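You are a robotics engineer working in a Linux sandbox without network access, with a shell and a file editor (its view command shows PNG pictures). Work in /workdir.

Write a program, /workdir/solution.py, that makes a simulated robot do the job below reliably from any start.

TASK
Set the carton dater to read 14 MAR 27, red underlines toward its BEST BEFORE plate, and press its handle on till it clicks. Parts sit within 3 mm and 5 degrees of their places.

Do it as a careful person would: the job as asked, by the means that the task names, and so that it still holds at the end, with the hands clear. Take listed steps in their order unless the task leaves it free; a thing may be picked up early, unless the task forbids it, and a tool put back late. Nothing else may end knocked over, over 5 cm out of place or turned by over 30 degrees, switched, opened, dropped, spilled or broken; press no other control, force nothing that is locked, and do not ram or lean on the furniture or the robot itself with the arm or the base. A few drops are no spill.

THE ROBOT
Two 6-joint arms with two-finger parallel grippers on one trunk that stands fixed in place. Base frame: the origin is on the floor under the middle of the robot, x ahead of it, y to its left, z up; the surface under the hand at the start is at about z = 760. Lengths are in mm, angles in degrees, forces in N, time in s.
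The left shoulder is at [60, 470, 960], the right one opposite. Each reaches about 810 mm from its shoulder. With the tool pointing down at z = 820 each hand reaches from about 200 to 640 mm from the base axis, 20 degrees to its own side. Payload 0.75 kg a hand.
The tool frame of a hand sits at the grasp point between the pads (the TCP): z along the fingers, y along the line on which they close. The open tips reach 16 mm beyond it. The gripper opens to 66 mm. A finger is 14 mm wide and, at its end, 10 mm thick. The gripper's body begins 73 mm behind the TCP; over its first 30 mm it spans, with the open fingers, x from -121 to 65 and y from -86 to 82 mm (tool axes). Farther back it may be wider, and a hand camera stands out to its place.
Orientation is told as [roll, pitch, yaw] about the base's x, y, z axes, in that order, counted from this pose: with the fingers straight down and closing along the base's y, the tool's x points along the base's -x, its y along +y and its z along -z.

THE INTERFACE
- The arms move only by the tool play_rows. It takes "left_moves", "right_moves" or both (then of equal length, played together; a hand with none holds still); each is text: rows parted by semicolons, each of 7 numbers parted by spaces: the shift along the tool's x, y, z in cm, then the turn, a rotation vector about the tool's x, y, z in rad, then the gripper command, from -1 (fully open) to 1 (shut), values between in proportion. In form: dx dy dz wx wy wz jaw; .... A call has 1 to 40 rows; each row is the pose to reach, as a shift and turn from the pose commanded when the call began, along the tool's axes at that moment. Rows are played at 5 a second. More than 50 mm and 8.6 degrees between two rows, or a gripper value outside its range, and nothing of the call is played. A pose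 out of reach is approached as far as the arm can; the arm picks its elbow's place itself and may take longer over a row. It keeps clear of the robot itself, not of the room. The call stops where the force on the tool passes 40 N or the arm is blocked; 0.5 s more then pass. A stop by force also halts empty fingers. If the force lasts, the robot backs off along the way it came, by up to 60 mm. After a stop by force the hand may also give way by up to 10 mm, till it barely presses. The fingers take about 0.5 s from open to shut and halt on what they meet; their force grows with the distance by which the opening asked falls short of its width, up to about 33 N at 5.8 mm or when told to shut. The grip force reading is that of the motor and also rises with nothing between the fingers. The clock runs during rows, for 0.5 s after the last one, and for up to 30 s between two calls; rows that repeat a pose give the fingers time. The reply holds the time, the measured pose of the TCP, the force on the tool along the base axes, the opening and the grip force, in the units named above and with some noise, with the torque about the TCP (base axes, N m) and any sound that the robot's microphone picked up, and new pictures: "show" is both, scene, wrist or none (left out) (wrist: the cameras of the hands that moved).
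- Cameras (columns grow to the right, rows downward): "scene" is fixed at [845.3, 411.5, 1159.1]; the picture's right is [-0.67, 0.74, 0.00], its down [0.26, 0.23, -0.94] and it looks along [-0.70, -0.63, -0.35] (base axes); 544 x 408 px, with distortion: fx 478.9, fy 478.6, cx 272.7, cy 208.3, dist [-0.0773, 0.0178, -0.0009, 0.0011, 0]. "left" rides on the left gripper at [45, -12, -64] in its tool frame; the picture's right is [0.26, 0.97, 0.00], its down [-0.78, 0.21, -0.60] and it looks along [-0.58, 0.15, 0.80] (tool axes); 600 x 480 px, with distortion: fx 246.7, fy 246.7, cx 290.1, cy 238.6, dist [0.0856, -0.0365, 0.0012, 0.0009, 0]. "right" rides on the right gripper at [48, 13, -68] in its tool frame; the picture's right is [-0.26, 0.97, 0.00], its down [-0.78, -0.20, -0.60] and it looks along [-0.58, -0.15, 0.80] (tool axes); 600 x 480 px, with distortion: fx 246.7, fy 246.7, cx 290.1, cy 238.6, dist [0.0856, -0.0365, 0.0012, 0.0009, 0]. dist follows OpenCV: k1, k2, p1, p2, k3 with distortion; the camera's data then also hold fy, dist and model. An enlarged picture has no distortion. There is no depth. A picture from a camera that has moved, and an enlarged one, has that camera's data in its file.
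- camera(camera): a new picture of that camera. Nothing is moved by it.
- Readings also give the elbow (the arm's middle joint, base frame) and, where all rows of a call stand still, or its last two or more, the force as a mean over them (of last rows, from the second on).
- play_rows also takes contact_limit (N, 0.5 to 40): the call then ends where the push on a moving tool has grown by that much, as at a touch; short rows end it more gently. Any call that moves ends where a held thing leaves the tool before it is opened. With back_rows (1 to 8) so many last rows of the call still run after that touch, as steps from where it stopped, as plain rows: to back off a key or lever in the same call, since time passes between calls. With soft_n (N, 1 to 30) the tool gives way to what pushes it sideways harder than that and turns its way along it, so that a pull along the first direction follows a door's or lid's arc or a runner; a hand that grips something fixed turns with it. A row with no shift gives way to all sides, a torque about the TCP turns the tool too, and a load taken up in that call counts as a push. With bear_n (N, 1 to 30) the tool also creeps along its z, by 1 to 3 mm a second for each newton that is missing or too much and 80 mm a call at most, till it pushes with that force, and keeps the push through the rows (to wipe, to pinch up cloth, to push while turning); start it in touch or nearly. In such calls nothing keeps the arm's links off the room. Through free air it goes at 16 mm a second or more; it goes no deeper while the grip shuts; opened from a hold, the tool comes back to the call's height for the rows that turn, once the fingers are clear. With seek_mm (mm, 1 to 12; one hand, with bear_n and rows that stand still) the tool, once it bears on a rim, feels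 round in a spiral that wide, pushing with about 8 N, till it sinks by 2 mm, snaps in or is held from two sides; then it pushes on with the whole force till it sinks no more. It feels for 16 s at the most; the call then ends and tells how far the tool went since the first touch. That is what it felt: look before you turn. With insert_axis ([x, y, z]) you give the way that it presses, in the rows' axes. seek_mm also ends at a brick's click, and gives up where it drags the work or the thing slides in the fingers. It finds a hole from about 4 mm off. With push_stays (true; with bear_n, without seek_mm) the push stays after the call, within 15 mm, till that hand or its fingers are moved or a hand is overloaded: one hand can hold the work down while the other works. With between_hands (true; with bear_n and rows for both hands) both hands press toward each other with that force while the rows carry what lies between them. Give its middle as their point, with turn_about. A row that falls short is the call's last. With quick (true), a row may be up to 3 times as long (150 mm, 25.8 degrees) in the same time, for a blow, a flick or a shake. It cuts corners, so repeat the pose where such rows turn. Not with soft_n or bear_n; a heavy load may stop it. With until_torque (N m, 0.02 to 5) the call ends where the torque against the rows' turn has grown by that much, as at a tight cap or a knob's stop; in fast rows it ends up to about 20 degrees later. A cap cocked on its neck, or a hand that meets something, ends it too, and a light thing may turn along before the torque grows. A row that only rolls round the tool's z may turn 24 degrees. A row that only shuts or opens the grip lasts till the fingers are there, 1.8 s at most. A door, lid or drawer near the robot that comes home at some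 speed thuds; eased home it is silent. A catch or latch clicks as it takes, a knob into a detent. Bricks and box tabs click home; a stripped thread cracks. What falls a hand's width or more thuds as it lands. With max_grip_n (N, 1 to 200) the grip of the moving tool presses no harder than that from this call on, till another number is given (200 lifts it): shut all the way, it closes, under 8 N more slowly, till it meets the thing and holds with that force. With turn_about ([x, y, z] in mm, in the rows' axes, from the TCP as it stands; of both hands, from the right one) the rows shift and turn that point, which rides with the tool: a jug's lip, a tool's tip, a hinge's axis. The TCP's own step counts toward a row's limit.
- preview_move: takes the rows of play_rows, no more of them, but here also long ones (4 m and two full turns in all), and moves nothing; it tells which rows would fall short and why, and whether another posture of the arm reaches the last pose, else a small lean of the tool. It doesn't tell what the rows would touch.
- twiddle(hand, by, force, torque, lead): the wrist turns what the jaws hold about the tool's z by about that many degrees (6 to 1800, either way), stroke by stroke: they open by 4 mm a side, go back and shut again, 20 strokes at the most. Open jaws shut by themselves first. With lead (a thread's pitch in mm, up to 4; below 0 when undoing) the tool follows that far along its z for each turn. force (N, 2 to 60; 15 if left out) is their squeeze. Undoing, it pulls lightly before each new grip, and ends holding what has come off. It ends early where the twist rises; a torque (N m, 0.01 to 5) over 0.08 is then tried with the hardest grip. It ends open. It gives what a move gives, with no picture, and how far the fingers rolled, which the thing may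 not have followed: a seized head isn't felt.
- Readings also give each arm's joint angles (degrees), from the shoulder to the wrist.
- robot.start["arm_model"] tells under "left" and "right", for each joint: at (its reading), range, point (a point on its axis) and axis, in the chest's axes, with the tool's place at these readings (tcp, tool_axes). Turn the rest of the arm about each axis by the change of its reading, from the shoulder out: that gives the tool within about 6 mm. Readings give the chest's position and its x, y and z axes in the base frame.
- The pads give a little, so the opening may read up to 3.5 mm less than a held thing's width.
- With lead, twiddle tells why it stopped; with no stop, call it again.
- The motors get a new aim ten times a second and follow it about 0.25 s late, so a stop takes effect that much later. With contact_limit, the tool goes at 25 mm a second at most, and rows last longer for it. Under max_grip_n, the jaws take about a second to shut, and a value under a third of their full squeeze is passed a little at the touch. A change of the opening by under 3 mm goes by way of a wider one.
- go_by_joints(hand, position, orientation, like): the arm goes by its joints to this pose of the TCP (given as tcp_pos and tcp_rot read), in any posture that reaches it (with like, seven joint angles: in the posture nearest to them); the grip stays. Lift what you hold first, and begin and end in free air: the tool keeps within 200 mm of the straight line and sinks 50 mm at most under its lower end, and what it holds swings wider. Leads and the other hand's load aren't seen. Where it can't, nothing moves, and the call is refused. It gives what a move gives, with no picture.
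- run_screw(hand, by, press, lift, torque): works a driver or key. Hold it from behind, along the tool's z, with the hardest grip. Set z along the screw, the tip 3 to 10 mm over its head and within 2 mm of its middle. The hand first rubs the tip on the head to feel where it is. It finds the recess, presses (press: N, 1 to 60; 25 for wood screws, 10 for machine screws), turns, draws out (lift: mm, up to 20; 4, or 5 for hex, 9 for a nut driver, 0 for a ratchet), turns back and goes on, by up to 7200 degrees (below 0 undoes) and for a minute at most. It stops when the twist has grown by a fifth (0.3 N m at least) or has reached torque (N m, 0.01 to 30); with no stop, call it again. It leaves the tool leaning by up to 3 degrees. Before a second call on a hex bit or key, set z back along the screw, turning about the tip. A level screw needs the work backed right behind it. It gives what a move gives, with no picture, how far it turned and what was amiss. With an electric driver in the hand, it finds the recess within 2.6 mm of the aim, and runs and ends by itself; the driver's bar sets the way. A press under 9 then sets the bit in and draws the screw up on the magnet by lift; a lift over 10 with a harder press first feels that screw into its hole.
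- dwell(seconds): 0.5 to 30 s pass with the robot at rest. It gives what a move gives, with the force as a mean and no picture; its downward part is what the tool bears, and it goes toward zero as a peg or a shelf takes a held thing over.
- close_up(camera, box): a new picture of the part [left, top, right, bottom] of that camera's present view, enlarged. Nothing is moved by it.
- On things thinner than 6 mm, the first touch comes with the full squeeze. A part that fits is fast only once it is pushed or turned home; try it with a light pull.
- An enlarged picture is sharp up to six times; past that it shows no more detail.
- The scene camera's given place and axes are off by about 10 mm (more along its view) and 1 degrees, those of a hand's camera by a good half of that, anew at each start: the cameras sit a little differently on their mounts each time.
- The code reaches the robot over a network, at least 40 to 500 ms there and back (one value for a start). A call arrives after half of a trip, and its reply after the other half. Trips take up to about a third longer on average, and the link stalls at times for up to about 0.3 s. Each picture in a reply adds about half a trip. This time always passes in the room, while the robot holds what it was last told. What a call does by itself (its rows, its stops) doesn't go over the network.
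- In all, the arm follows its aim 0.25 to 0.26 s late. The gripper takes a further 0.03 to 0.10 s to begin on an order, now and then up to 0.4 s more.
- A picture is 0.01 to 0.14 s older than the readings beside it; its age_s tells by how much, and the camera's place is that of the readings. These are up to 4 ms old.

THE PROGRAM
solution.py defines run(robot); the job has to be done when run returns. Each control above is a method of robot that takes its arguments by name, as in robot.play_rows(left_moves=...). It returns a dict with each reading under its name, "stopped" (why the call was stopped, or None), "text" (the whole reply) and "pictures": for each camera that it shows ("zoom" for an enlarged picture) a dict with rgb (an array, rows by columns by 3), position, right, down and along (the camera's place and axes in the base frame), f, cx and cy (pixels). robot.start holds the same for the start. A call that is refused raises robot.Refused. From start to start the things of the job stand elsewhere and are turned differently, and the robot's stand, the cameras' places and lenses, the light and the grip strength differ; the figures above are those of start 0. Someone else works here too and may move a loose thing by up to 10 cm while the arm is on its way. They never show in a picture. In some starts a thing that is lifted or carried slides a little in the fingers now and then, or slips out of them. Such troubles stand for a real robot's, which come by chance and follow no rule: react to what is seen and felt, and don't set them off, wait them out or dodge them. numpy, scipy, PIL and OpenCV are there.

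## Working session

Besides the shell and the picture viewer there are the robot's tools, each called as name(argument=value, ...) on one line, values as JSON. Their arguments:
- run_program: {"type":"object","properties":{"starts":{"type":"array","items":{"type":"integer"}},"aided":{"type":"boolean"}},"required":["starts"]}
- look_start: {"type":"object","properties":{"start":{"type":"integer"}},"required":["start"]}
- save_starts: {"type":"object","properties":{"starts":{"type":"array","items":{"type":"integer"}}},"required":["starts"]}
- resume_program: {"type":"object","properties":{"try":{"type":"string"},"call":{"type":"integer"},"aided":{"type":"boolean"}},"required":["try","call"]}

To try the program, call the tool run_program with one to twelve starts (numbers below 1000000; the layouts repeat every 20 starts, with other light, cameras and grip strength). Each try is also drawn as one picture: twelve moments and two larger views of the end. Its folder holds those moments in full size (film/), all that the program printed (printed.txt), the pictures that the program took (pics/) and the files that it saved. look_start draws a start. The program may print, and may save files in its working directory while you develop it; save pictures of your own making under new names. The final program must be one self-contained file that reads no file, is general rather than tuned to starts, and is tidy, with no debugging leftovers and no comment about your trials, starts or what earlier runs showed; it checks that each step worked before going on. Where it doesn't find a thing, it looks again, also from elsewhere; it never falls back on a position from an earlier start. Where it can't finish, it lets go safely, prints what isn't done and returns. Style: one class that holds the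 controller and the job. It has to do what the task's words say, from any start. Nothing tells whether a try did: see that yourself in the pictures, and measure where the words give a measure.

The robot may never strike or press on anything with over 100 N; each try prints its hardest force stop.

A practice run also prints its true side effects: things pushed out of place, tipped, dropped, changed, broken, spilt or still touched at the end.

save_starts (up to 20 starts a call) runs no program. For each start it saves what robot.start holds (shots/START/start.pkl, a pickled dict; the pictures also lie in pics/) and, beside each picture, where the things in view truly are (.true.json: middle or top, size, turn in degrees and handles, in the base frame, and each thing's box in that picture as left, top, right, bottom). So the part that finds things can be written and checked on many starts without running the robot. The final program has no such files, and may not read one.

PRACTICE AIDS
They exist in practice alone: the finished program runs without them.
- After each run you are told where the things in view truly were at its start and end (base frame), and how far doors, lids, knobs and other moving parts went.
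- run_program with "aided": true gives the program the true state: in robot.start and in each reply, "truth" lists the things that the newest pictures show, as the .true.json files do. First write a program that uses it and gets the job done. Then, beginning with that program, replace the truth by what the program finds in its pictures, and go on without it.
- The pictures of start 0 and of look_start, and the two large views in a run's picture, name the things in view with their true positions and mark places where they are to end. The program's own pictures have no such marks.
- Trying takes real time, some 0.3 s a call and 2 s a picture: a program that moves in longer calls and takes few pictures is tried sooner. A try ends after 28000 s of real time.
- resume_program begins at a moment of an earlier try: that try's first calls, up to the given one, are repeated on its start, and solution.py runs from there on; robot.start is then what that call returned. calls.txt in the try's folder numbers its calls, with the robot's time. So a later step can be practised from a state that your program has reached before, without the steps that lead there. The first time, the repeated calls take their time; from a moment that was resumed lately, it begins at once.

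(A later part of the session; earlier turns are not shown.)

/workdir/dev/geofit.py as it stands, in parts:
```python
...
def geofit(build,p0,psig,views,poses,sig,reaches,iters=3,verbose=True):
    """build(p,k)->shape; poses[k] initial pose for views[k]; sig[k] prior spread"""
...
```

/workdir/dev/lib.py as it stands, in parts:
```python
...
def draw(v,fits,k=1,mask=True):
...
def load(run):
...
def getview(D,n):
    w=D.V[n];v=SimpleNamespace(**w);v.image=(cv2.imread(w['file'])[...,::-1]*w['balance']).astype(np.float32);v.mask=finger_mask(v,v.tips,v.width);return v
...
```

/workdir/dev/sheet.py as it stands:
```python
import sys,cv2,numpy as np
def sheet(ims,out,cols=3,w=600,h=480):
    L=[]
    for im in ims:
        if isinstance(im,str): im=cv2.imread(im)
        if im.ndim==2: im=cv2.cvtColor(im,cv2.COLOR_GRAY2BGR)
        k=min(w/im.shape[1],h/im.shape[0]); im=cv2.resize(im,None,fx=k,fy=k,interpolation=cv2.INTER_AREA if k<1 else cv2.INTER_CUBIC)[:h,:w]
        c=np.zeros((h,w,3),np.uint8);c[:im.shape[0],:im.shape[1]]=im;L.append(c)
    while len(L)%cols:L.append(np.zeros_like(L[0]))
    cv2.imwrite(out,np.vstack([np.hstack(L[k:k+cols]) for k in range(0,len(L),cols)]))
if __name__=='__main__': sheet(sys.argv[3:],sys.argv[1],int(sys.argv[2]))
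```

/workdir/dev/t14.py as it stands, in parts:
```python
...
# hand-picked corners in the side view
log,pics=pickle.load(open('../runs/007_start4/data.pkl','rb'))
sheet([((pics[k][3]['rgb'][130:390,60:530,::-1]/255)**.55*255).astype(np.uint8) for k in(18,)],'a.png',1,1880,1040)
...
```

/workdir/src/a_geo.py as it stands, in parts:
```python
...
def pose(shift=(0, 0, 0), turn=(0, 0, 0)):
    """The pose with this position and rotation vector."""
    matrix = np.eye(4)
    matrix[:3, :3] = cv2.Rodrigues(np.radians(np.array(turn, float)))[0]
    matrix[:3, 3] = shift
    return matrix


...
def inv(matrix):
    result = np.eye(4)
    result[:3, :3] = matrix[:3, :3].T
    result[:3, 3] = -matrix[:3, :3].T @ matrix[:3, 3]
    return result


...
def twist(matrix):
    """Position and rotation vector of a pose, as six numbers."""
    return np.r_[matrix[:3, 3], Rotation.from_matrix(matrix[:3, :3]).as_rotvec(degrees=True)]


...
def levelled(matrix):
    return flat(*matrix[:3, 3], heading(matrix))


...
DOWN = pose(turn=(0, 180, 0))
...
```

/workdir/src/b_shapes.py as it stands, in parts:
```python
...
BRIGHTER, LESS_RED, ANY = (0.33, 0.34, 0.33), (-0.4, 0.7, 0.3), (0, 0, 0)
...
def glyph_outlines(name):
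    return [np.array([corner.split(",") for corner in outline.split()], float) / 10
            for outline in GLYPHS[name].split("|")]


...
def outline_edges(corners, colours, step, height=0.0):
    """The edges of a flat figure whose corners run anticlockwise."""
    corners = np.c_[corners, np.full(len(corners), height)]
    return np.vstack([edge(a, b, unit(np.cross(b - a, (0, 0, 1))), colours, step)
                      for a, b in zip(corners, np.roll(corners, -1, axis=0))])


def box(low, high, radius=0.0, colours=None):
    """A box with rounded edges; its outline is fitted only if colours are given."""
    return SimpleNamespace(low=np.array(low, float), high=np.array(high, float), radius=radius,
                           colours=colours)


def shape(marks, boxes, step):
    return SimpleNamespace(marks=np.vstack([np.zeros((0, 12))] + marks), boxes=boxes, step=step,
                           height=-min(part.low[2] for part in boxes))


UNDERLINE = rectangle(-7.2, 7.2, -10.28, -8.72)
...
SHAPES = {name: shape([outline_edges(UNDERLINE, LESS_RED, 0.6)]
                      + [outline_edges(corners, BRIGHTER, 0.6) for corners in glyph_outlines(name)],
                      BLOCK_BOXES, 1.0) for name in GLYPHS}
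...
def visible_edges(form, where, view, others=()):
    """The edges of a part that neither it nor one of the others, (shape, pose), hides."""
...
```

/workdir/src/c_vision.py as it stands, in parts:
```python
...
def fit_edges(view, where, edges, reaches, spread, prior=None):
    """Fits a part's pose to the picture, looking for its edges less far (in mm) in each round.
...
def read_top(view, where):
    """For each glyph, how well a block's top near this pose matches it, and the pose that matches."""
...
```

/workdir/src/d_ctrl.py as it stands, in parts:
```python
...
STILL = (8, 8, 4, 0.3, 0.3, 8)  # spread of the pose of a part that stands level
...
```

View /workdir/dev/a.png

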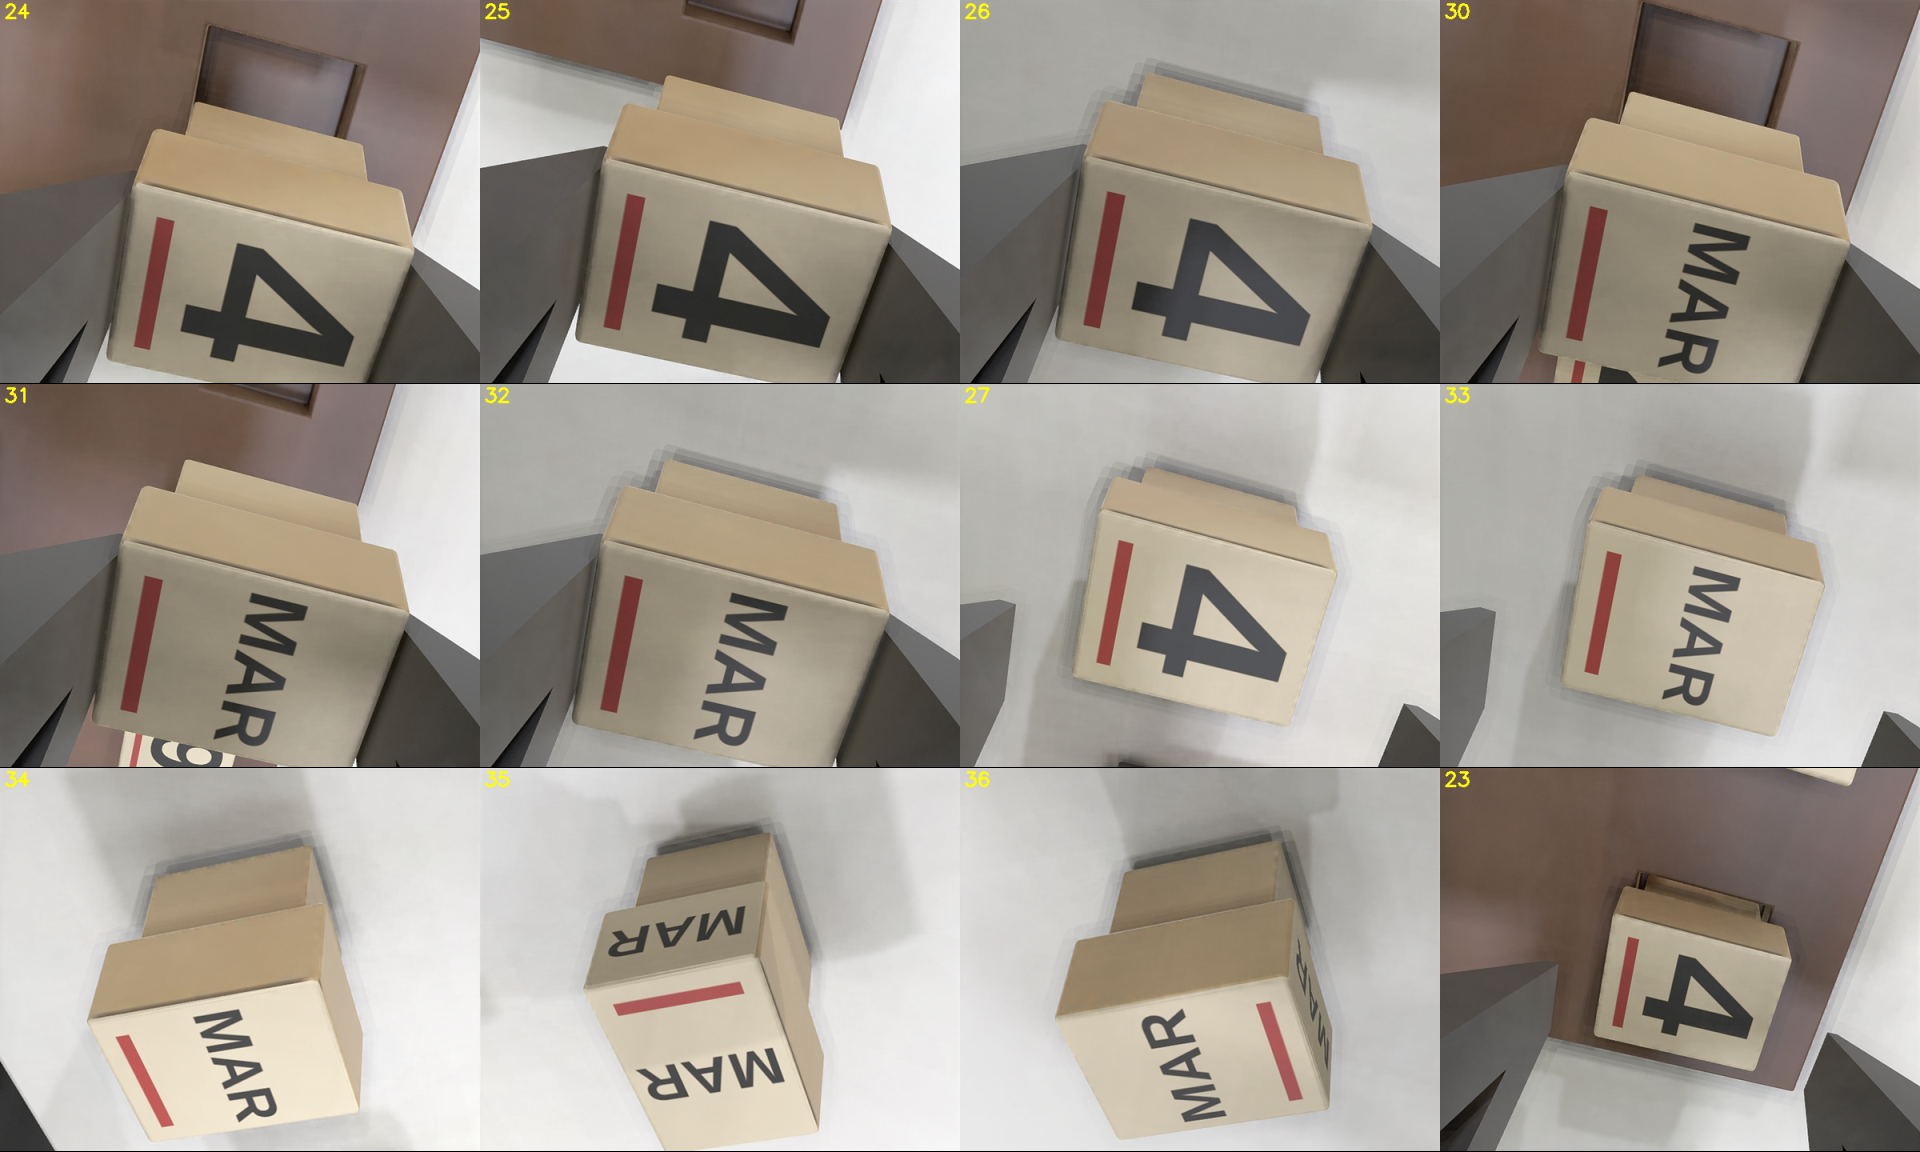

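```bash
cd /workdir/dev; cat > t16.py <<'E'
from geofit import *
D=load('009_start1');ns=(24,25,26,30,31,32,27,33,34,35,36,23,29,22,28)
V=[getview(D,n) for n in ns]
F={m:(nm,f) for m,nm,f in D.fits}
def build(p,k):
    hx,hy,hz,r,sx,sy,sz,gz,gs=p
    name=F[ns[k]][0]
    B=[box((-hx,-hy,-hz),(hx,hy,0),r,ANY),box((-sx,-sy,-sz),(sx,sy,-hz),.3,ANY if k<11 else None)]
    return shape([outline_edges(UNDERLINE*gs,LESS_RED,.6,gz)]+[outline_edges(c*gs,BRIGHTER,.6,gz) for c in glyph_outlines(name)],B,.7)
P=[];sig=[]
for k,(n,v) in enumerate(zip(ns,V)):
    nm,f=F[n];T=f.pose
    if k>=6:
        T=levelled(T)
        if k<11: T[2,3]=790.1
        T=read_top(v,T)[0].pose
        T=fit_edges(v,T,visible_edges(SHAPES[nm],T,v),(1.5,1,.6,.4),STILL if 0 else (8,8,4,.3,.3,8)).pose
    P.append(T);sig.append((2,2,2,2,3,2) if k<6 else (2,2,2,.3,.3,2))
for p0 in ([10,13,14,.6,8,10,30,0,1],[10,13,14,.6,7.5,9.5,31,0,1]):
    p,X,fits=geofit(build,p0,[.01,.01,1,.3,1,1,2,.3,.03],V,P,sig,(1.5,1,1,.7,.5,.4,.3,.3))
for k,f in enumerate(fits): print(ns[k],X[k],f.pose[:3,3],twist(inv(V[k].tips)@f.pose@inv(DOWN)) if k<6 else twist(f.pose)[3:5])
sheet([draw(v,[f],1,False) for v,f in zip(V[:12],fits)],'a.png',4,480,384)
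E
python t16.py
```

```text
1.5 [ 9.93 12.99 13.8   1.35  7.85  9.88 28.47 -0.16  1.  ] [0.63, 0.66, 0.65, 0.78, 0.8, 0.77, 0.74, 0.83, 0.7, 0.83, 0.86, 0.89, 0.9, 0.85, 0.88]
1 [ 9.96 13.03 13.84  1.2   7.95  9.95 28.72  0.    1.  ] [0.54, 0.63, 0.62, 0.62, 0.67, 0.66, 0.75, 0.9, 0.94, 0.76, 0.96, 0.99, 1.0, 1.0, 1.0]
1 [ 9.95 13.   13.77  1.41  7.82  9.88 28.54 -0.17  1.  ] [0.75, 0.76, 0.61, 0.81, 0.83, 0.82, 0.75, 0.83, 0.97, 0.85, 0.95, 1.0, 1.0, 1.0, 1.0]
0.7 [ 9.97 13.02 13.77  1.22  7.94  9.93 28.63  0.    1.  ] [0.57, 0.65, 0.61, 0.62, 0.68, 0.65, 0.77, 0.86, 0.96, 0.77, 0.99, 0.99, 1.0, 1.0, 1.0]
0.5 [ 9.97 13.   13.7   1.43  7.83  9.87 28.53 -0.14  1.  ] [0.77, 0.78, 0.63, 0.81, 0.84, 0.84, 0.76, 0.83, 0.98, 0.79, 0.96, 1.0, 1.0, 1.0, 1.0]
0.4 [ 9.97 13.02 13.77  1.27  7.93  9.93 28.67  0.    1.  ] [0.58, 0.67, 0.66, 0.64, 0.69, 0.69, 0.85, 0.92, 0.95, 0.75, 0.96, 0.99, 1.0, 1.0, 1.0]
0.3 [ 9.97 13.   13.69  1.42  7.82  9.87 28.55 -0.14  1.  ] [0.77, 0.82, 0.82, 0.82, 0.85, 0.84, 0.94, 0.86, 0.99, 0.88, 0.94, 1.0, 0.99, 1.0, 1.0]
0.3 [ 9.97 13.02 13.78  1.3   7.93  9.92 28.66  0.    1.  ] [0.59, 0.68, 0.68, 0.64, 0.7, 0.69, 0.88, 0.95, 0.97, 0.75, 0.98, 0.99, 1.0, 1.0, 1.0]
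1.5 [ 9.93 12.99 13.8   1.35  7.85  9.89 28.43 -0.16  1.  ] [0.6, 0.62, 0.6, 0.72, 0.74, 0.71, 0.78, 0.86, 0.68, 0.77, 0.83, 0.89, 0.9, 0.85, 0.88]
1 [ 9.96 13.03 13.84  1.2   7.95  9.95 28.72  0.    1.  ] [0.55, 0.63, 0.61, 0.62, 0.67, 0.66, 0.75, 0.9, 0.94, 0.77, 0.96, 0.99, 1.0, 1.0, 1.0]
1 [ 9.95 13.   13.78  1.41  7.82  9.88 28.54 -0.17  1.  ] [0.75, 0.76, 0.62, 0.81, 0.83, 0.82, 0.75, 0.83, 0.97, 0.85, 0.95, 1.0, 1.0, 1.0, 1.0]
0.7 [ 9.97 13.02 13.77  1.22  7.94  9.93 28.64  0.    1.  ] [0.57, 0.65, 0.61, 0.62, 0.68, 0.65, 0.77, 0.86, 0.96, 0.77, 0.99, 0.99, 1.0, 1.0, 1.0]
0.5 [ 9.97 13.   13.7   1.43  7.83  9.87 28.54 -0.14  1.  ] [0.77, 0.78, 0.63, 0.81, 0.84, 0.84, 0.76, 0.83, 0.98, 0.8, 0.96, 1.0, 1.0, 1.0, 1.0]
0.4 [ 9.97 13.02 13.77  1.27  7.93  9.93 28.67  0.    1.  ] [0.58, 0.67, 0.66, 0.64, 0.69, 0.69, 0.85, 0.92, 0.95, 0.75, 0.96, 0.99, 1.0, 1.0, 1.0]
0.3 [ 9.97 13.   13.69  1.42  7.81  9.87 28.56 -0.14  1.  ] [0.77, 0.82, 0.82, 0.82, 0.85, 0.84, 0.94, 0.86, 0.99, 0.88, 0.94, 1.0, 0.99, 1.0, 1.0]
0.3 [ 9.97 13.02 13.78  1.3   7.93  9.92 28.67  0.    1.  ] [0.59, 0.68, 0.68, 0.64, 0.7, 0.69, 0.88, 0.95, 0.97, 0.75, 0.98, 0.99, 1.0, 1.0, 1.0]
24 [-0.08  0.12  0.36 -0.17  1.98 -0.05] [364.8   56.8  833.41] [ -0.54   0.13 -10.8   -0.4    0.11  -0.19]
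25 [-0.09  0.15  0.45 -0.56  2.16 -0.16] [365.23  57.07 896.75] [ -0.59   0.12 -10.72  -0.42   0.17  -0.17]
26 [-0.17  0.13  0.58 -0.78  2.04 -0.33] [281.15 300.69 800.07] [ -0.56   0.12 -10.69  -0.29   0.21  -0.05]
30 [-0.47  0.1   0.84 -0.25  0.72  0.09] [364.31 181.05 836.41] [ -0.31   0.11 -10.51  -0.76   0.28   0.15]
31 [-0.48  0.11  0.91 -0.62  0.65 -0.  ] [364.26 181.2  898.94] [ -0.31   0.1  -10.51  -0.67   0.27   0.2 ]
32 [-0.48  0.12  0.88 -0.75  0.69 -0.06] [281.53 300.41 800.29] [ -0.35   0.1  -10.41  -0.64   0.31   0.24]
27 [-0.29  0.1   0.82 -0.07 -0.08  0.29] [280.52 241.28 791.7 ] [ 0.11 -0.11]
33 [-0.49  0.03  1.3  -0.08  0.02  0.22] [279.95 301.47 791.12] [0.18 0.28]
34 [-0.73  0.32  0.79  0.09 -0.72  0.3 ] [280.87 302.53 791.99] [ 0.28 -0.17]
35 [-0.24 -0.61  0.82 -0.35  0.55  0.34] [279.06 300.8  791.32] [0.49 0.51]
36 [ 1.46 -0.41  1.66 -0.3   0.52  0.4 ] [278.58 298.69 791.74] [-0.05 -0.01]
23 [-0.26  0.07  0.7  -0.01 -0.13  0.23] [365.36  55.77 797.01] [ 0.17 -0.48]
29 [-0.33  0.05  0.77  0.01 -0.12  0.29] [364.2  180.98 797.03] [ 0.53 -0.06]
22 [-0.17  0.07  0.53 -0.02 -0.46  0.27] [365.16  55.34 797.17] [-0.01 -0.7 ]
28 [-0.28  0.05  0.77 -0.01 -0.4   0.41] [364.3  180.87 797.11] [ 0.28 -0.18]
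```

View /workdir/dev/a.png

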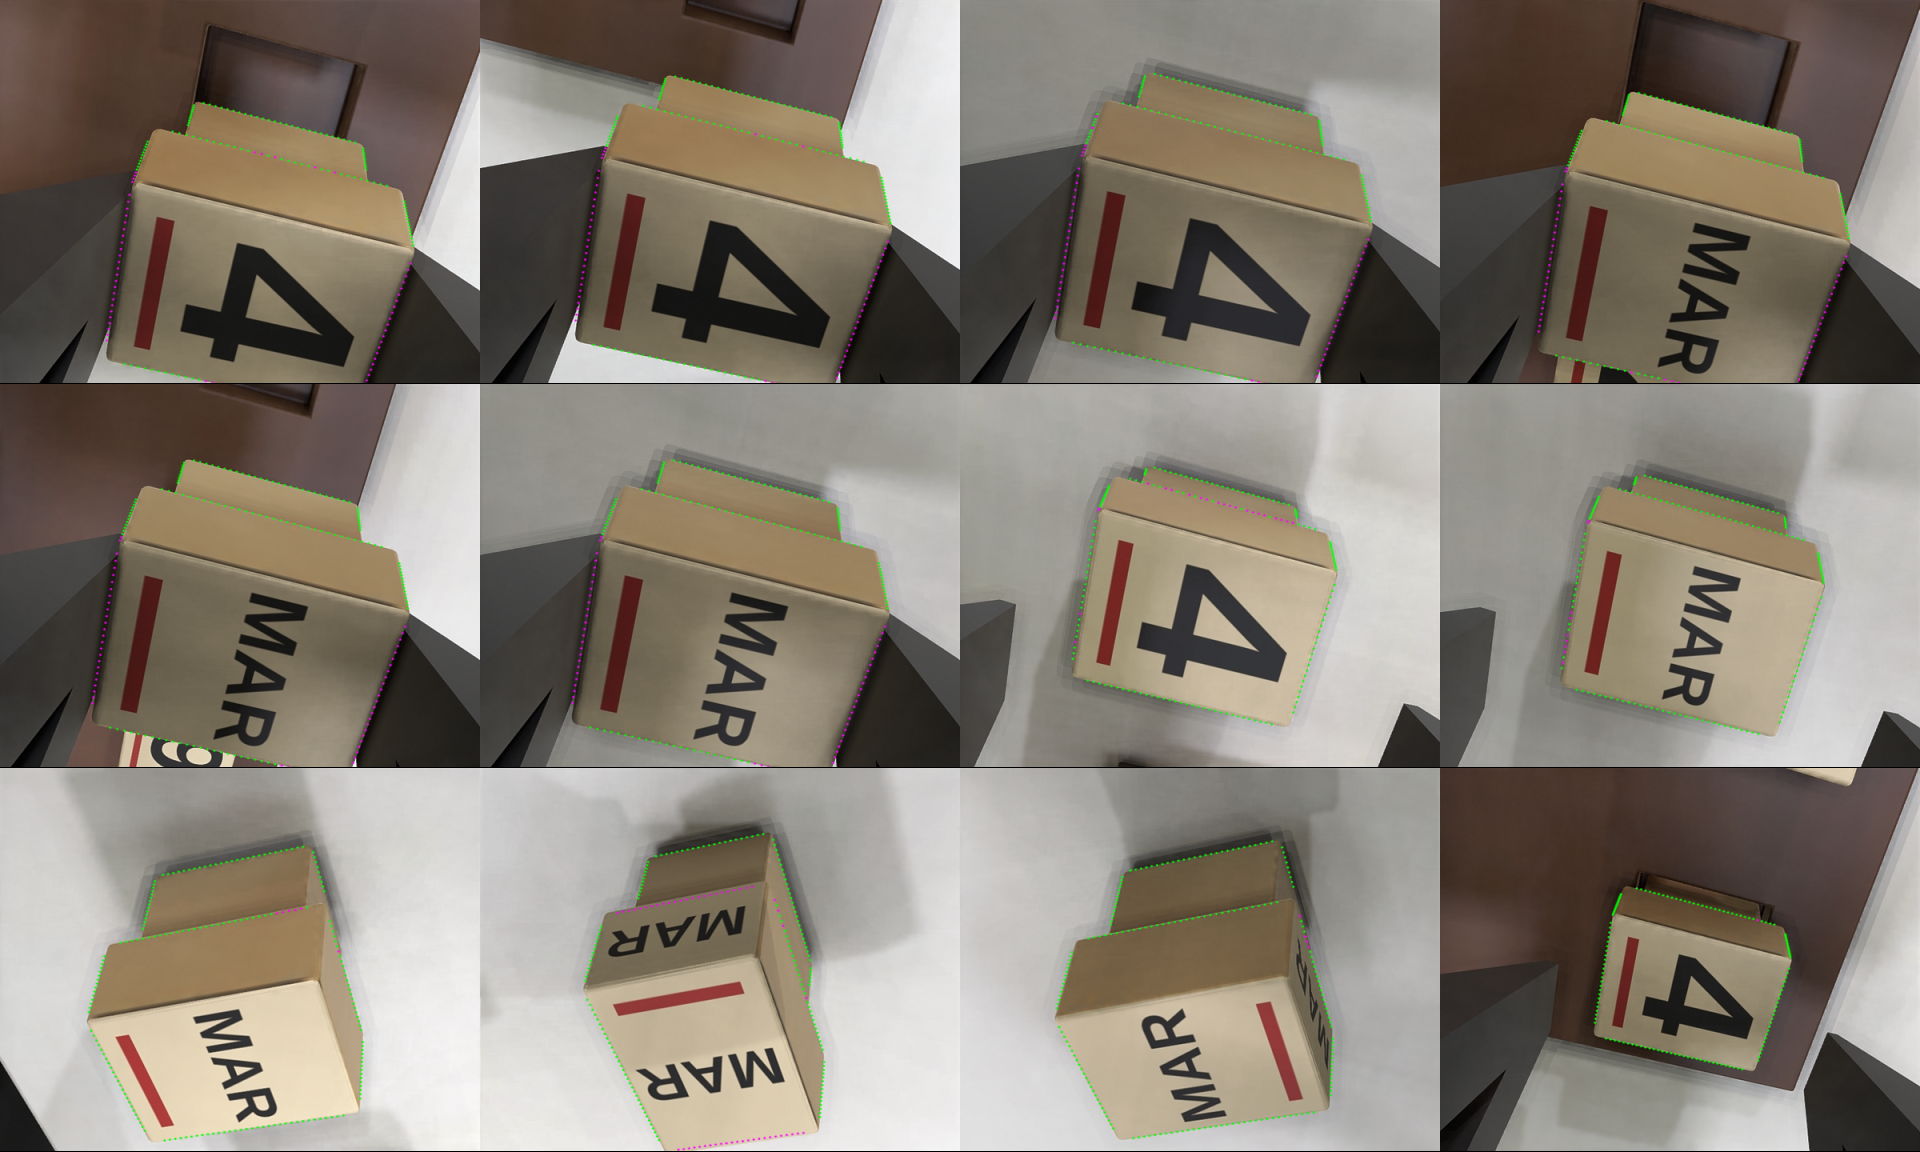

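```bash
cd /workdir/dev; python - <<'E'
import json
for t in json.load(open('../shots/8/pics/000_left.true.json')): print(t)
E
sed -i 's/hx,hy,hz,r,sx,sy,sz,gz,gs=p/hx,hy,hz,r,sx,sy,sz,r2,gs=p;gz=0/; s/(sx,sy,-hz),.3,/(sx,sy,-hz+3),r2,/; s/for p0 in .*/for p0 in ([10,13,14,1.2,8,10,29,.8,1],):/; s/\[.01,.01,1,.3,1,1,2,.3,.03\]/[.01,.01,1,.3,1,1,2,.6,.03]/' t16.py; python t16.py; python - <<'E'
from lib import *
D=load('009_start1')
L=[]
for n,b in ((35,(180,40,420,232)),(36,(180,60,420,252)),(34,(170,70,410,262)),(31,(170,60,470,300))):
    v=getview(D,n); im=((v.image.clip(0,255)/255)**.7*255).astype(np.uint8)[b[1]:b[3],b[0]:b[2],::-1].copy(); L.append(im)
sheet(L,'b.png',2,800,640)
E
```

```text
time_s
things
1.5 [ 9.94 12.99 13.67  1.21  8.22 10.16 28.87  1.77  1.  ] [0.6, 0.65, 0.62, 0.67, 0.68, 0.66, 0.8, 0.84, 0.94, 0.73, 0.83, 0.93, 0.94, 0.94, 0.95]
1 [ 9.96 12.99 13.61  1.31  8.18 10.12 28.81  1.69  0.99] [0.75, 0.8, 0.79, 0.8, 0.83, 0.82, 0.88, 0.96, 0.98, 0.92, 0.97, 1.0, 1.0, 1.0, 1.0]
1 [ 9.96 12.98 13.59  1.34  8.18 10.12 28.78  1.72  0.99] [0.75, 0.8, 0.79, 0.8, 0.83, 0.81, 0.88, 0.95, 0.98, 0.88, 0.98, 1.0, 1.0, 1.0, 1.0]
0.7 [ 9.97 12.99 13.55  1.37  8.14 10.08 28.74  1.58  0.99] [0.76, 0.81, 0.79, 0.8, 0.83, 0.82, 0.88, 0.94, 0.99, 0.89, 1.0, 1.0, 1.0, 1.0, 1.0]
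0.5 [ 9.98 12.99 13.51  1.37  8.12 10.06 28.7   1.49  0.99] [0.77, 0.82, 0.8, 0.81, 0.84, 0.83, 0.91, 0.96, 0.98, 0.87, 1.0, 1.0, 1.0, 1.0, 1.0]
0.4 [ 9.98 13.   13.48  1.38  8.1  10.04 28.66  1.42  0.99] [0.77, 0.81, 0.8, 0.81, 0.84, 0.84, 0.93, 0.97, 0.98, 0.87, 1.0, 1.0, 1.0, 1.0, 1.0]
0.3 [ 9.98 13.   13.45  1.38  8.11 10.04 28.64  1.48  0.99] [0.76, 0.79, 0.82, 0.82, 0.84, 0.84, 0.94, 0.92, 0.96, 0.87, 1.0, 1.0, 1.0, 1.0, 0.93]
0.3 [ 9.98 13.   13.43  1.41  8.11 10.04 28.61  1.51  0.99] [0.75, 0.79, 0.8, 0.81, 0.83, 0.82, 0.9, 0.87, 0.95, 0.84, 0.98, 0.96, 0.92, 0.86, 0.87]
24 [-0.55 -0.1   1.06  0.41  1.88  0.14] [364.71  56.93 833.54] [ -0.42   0.04 -10.93  -0.76  -0.08  -0.31]
25 [-0.61 -0.09  1.2   0.07  1.97  0.07] [365.14  57.22 896.91] [ -0.44   0.03 -10.88  -0.78  -0.05  -0.29]
26 [-0.66 -0.09  1.3  -0.16  1.91 -0.01] [281.07 300.84 800.23] [ -0.41   0.04 -10.85  -0.68  -0.01  -0.17]
30 [-0.85 -0.11  1.47  0.36  0.79  0.25] [364.22 181.22 836.56] [ -0.14   0.02 -10.66  -1.16   0.02  -0.04]
31 [-0.89 -0.1   1.56 -0.    0.68  0.24] [364.18 181.39 899.12] [ -0.12   0.02 -10.69  -1.06  -0.01   0.03]
32 [-0.89 -0.09  1.55 -0.14  0.75  0.18] [281.45 300.61 800.49] [ -0.14   0.02 -10.61  -1.03   0.03   0.06]
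27 [-0.73 -0.11  1.81  0.08 -0.26  0.18] [280.42 241.43 791.94] [-0.15 -0.32]
33 [-0.71 -0.01  1.73 -0.01  0.04  0.14] [279.95 301.56 791.16] [ 0.01 -0.  ]
34 [-1.4   0.62  1.62  0.01 -0.17  0.06] [281.05 302.99 792.38] [ 0.06 -0.07]
35 [-0.58 -1.4   1.56 -0.45  0.36  0.29] [278.7  300.94 791.5 ] [0.16 0.3 ]
36 [ 2.13 -0.85  2.45  0.14  0.11  0.08] [278.35 298.25 792.15] [ 0.24 -0.17]
23 [-0.72 -0.13  1.59  0.23 -0.34  0.27] [365.27  55.96 797.31] [-0.02 -0.58]
29 [-0.57  0.01  1.15  0.02 -0.05  0.23] [364.24 181.06 797.  ] [ 0.1  -0.07]
22 [-0.34  0.04  1.02  0.1  -0.29  0.25] [365.21  55.32 797.02] [-0.16 -0.44]
28 [-0.44  0.03  1.21  0.04 -0.18  0.38] [364.34 180.97 797.18] [-0.02 -0.21]
```

View /workdir/dev/b.png

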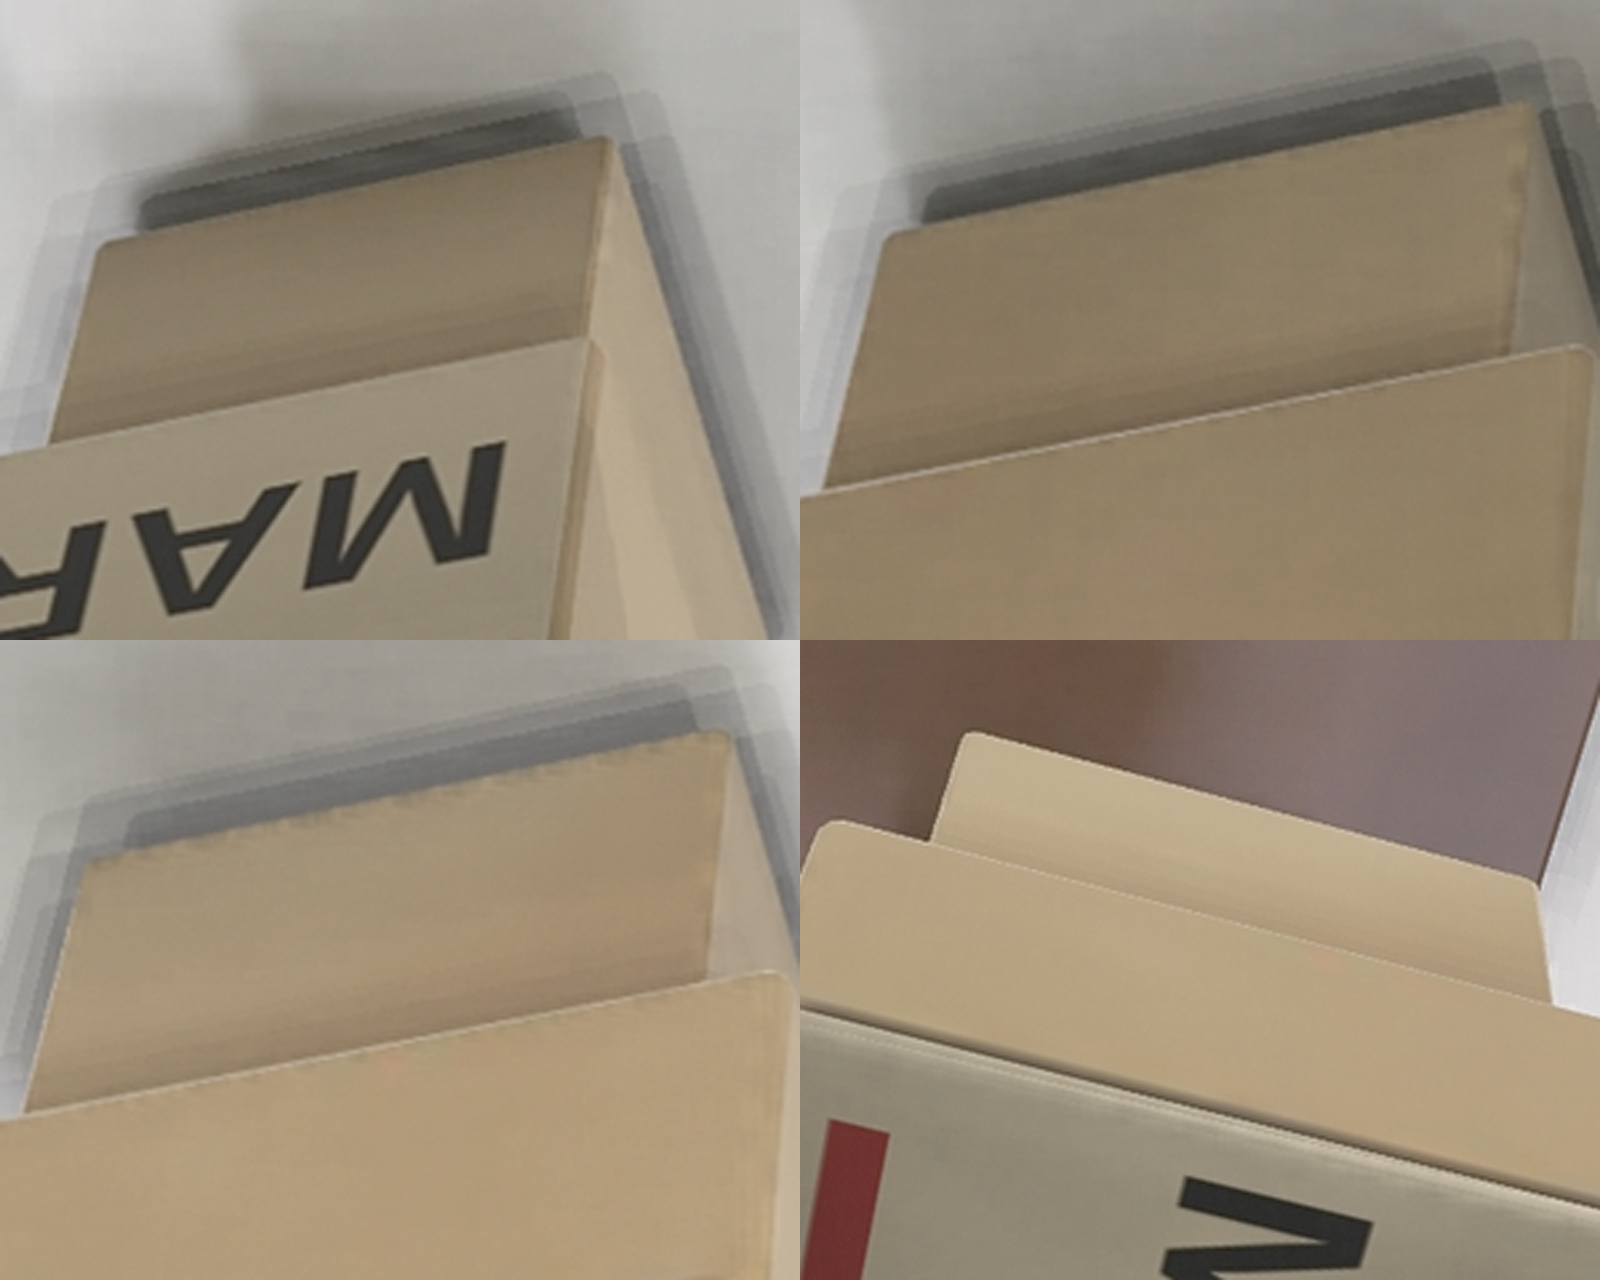

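```bash
cd /workdir/dev; python - <<'E'
import json
for t in json.load(open('../shots/8/pics/000_left.true.json'))['things']: print(t)
E
sed -i 's/^for k,f in enumerate(fits): print(ns.*/print(list(p))/' t16.py; python t16.py | tail -1; python - <<'E'
from lib import *
D=load('009_start1')
L=[]
for n in (37,38,39,40,41,42,44,45):
    v=getview(D,n); im=((v.image.clip(0,255)/255)**.7*255).astype(np.uint8)[...,::-1].copy(); cv2.putText(im,str(n),(5,22),0,.8,(0,255,255),2); L.append(im)
log,pics=pickle.load(open('../runs/007_start4/data.pkl','rb'))
for k in (13,15,17,18): L.append(((pics[k][3]['rgb'][...,::-1]/255)**.7*255).astype(np.uint8))
sheet(L,'a.png',4,480,384)
E
```

```text
{'name': 'dater frame', 'centre': [350.0, 25.0, 774.0], 'size': [160.0, 60.0, 28.0], 'yaw': -76.0, 'tilt': 0, 'foot_top_z': [760.0, 788.0], 'box': [5, -29, 194, 62]}
{'name': 'digit seven block', 'centre': [407.0, 321.0, 781.0], 'size': [20.0, 26.0, 31.0], 'yaw': -87.0, 'tilt': 0, 'foot_top_z': [766.0, 797.0], 'box': [337, 145, 360, 171]}
{'name': 'digit one block', 'centre': [412.0, 237.0, 781.0], 'size': [20.0, 26.0, 31.0], 'yaw': -87.0, 'tilt': 0, 'foot_top_z': [766.0, 797.0], 'box': [280, 131, 299, 158]}
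{'name': 'march block', 'centre': [469.0, 324.0, 781.0], 'size': [20.0, 26.0, 31.0], 'yaw': -87.0, 'tilt': 0, 'foot_top_z': [766.0, 797.0], 'box': [324, 185, 342, 207]}
{'name': 'digit two block', 'centre': [449.0, 282.0, 789.0], 'size': [20.0, 26.0, 31.0], 'yaw': -16.0, 'tilt': 0, 'foot_top_z': [774.0, 805.0], 'box': [301, 167, 324, 193]}
{'name': 'digit four block', 'centre': [476.0, 198.0, 781.0], 'size': [20.0, 26.0, 31.0], 'yaw': -87.0, 'tilt': 0, 'foot_top_z': [766.0, 797.0], 'box': [243, 168, 260, 193]}
{'name': 'dater handle', 'centre': [407.0, -161.0, 794.0], 'size': [156.0, 36.0, 68.0], 'yaw': 60.0, 'tilt': 0, 'foot_top_z': [760.0, 827.0], 'box': [-41, 43, 20, 103]}
{'name': 'digit three block', 'centre': [414.0, 195.0, 781.0], 'size': [20.0, 26.0, 31.0], 'yaw': -87.0, 'tilt': 0, 'foot_top_z': [766.0, 797.0], 'box': [248, 123, 267, 150]}
{'name': 'may block', 'centre': [410.0, 279.0, 781.0], 'size': [20.0, 26.0, 31.0], 'yaw': -87.0, 'tilt': 0, 'foot_top_z': [766.0, 797.0], 'box': [309, 138, 330, 164]}
{'name': 'digit nine block', 'centre': [474.0, 240.0, 781.0], 'size': [20.0, 26.0, 31.0], 'yaw': -87.0, 'tilt': 0, 'foot_top_z': [766.0, 797.0], 'box': [272, 174, 288, 198]}
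{'name': 'type case', 'centre': [442.0, 260.0, 767.0], 'size': [176.0, 116.0, 14.0], 'yaw': -87.0, 'tilt': 0, 'foot_top_z': [760.0, 774.0], 'box': [233, 104, 370, 209]}
{'name': 'sealed nutmeg pouch', 'centre': [625.0, -85.0, 767.0], 'corners': [[695.0, -164.0, 771.0], [683.0, 3.0, 771.0], [555.0, -6.0, 772.0], [567.0, -174.0, 771.0]], 'top_z': 775.0, 'box': [-30, 165, 106, 209]}
{'name': 'teacup', 'centre': [620.0, 200.0, 791.0], 'size': [112.0, 86.0, 62.0], 'yaw': 60.0, 'tilt': 0, 'foot_top_z': [760.0, 822.0], 'handles': [[646.0, 245.0, 800.0]], 'box': [202, 230, 262, 280]}
{'name': 'teacup', 'centre': [630.0, 80.0, 791.0], 'size': [112.0, 86.0, 62.0], 'yaw': -70.0, 'tilt': 0, 'foot_top_z': [760.0, 822.0], 'handles': [[648.0, 31.0, 800.0]], 'box': [177, 240, 197, 276]}
{'name': 'thank-you card', 'centre': [610.0, 340.0, 761.0], 'size': [127.0, 76.0, 2.0], 'yaw': -95.0, 'tilt': 0, 'foot_top_z': [760.0, 762.0], 'box': [274, 230, 348, 273]}
{'name': 'waybill sticker', 'centre': [625.0, -270.0, 761.0], 'size': [100.0, 60.0, 1.0], 'yaw': -94.0, 'tilt': 0, 'foot_top_z': [761.0, 762.0], 'box': [-46, 183, -35, 210]}
[np.float64(9.979625071739799), np.float64(12.999397238927921), np.float64(13.429933767977664), np.float64(1.4133204624290412), np.float64(8.11162153152824), np.float64(10.03625454521132), np.float64(28.610957148422536), np.float64(1.5122290428171288), np.float64(0.9851974569970298)]
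```

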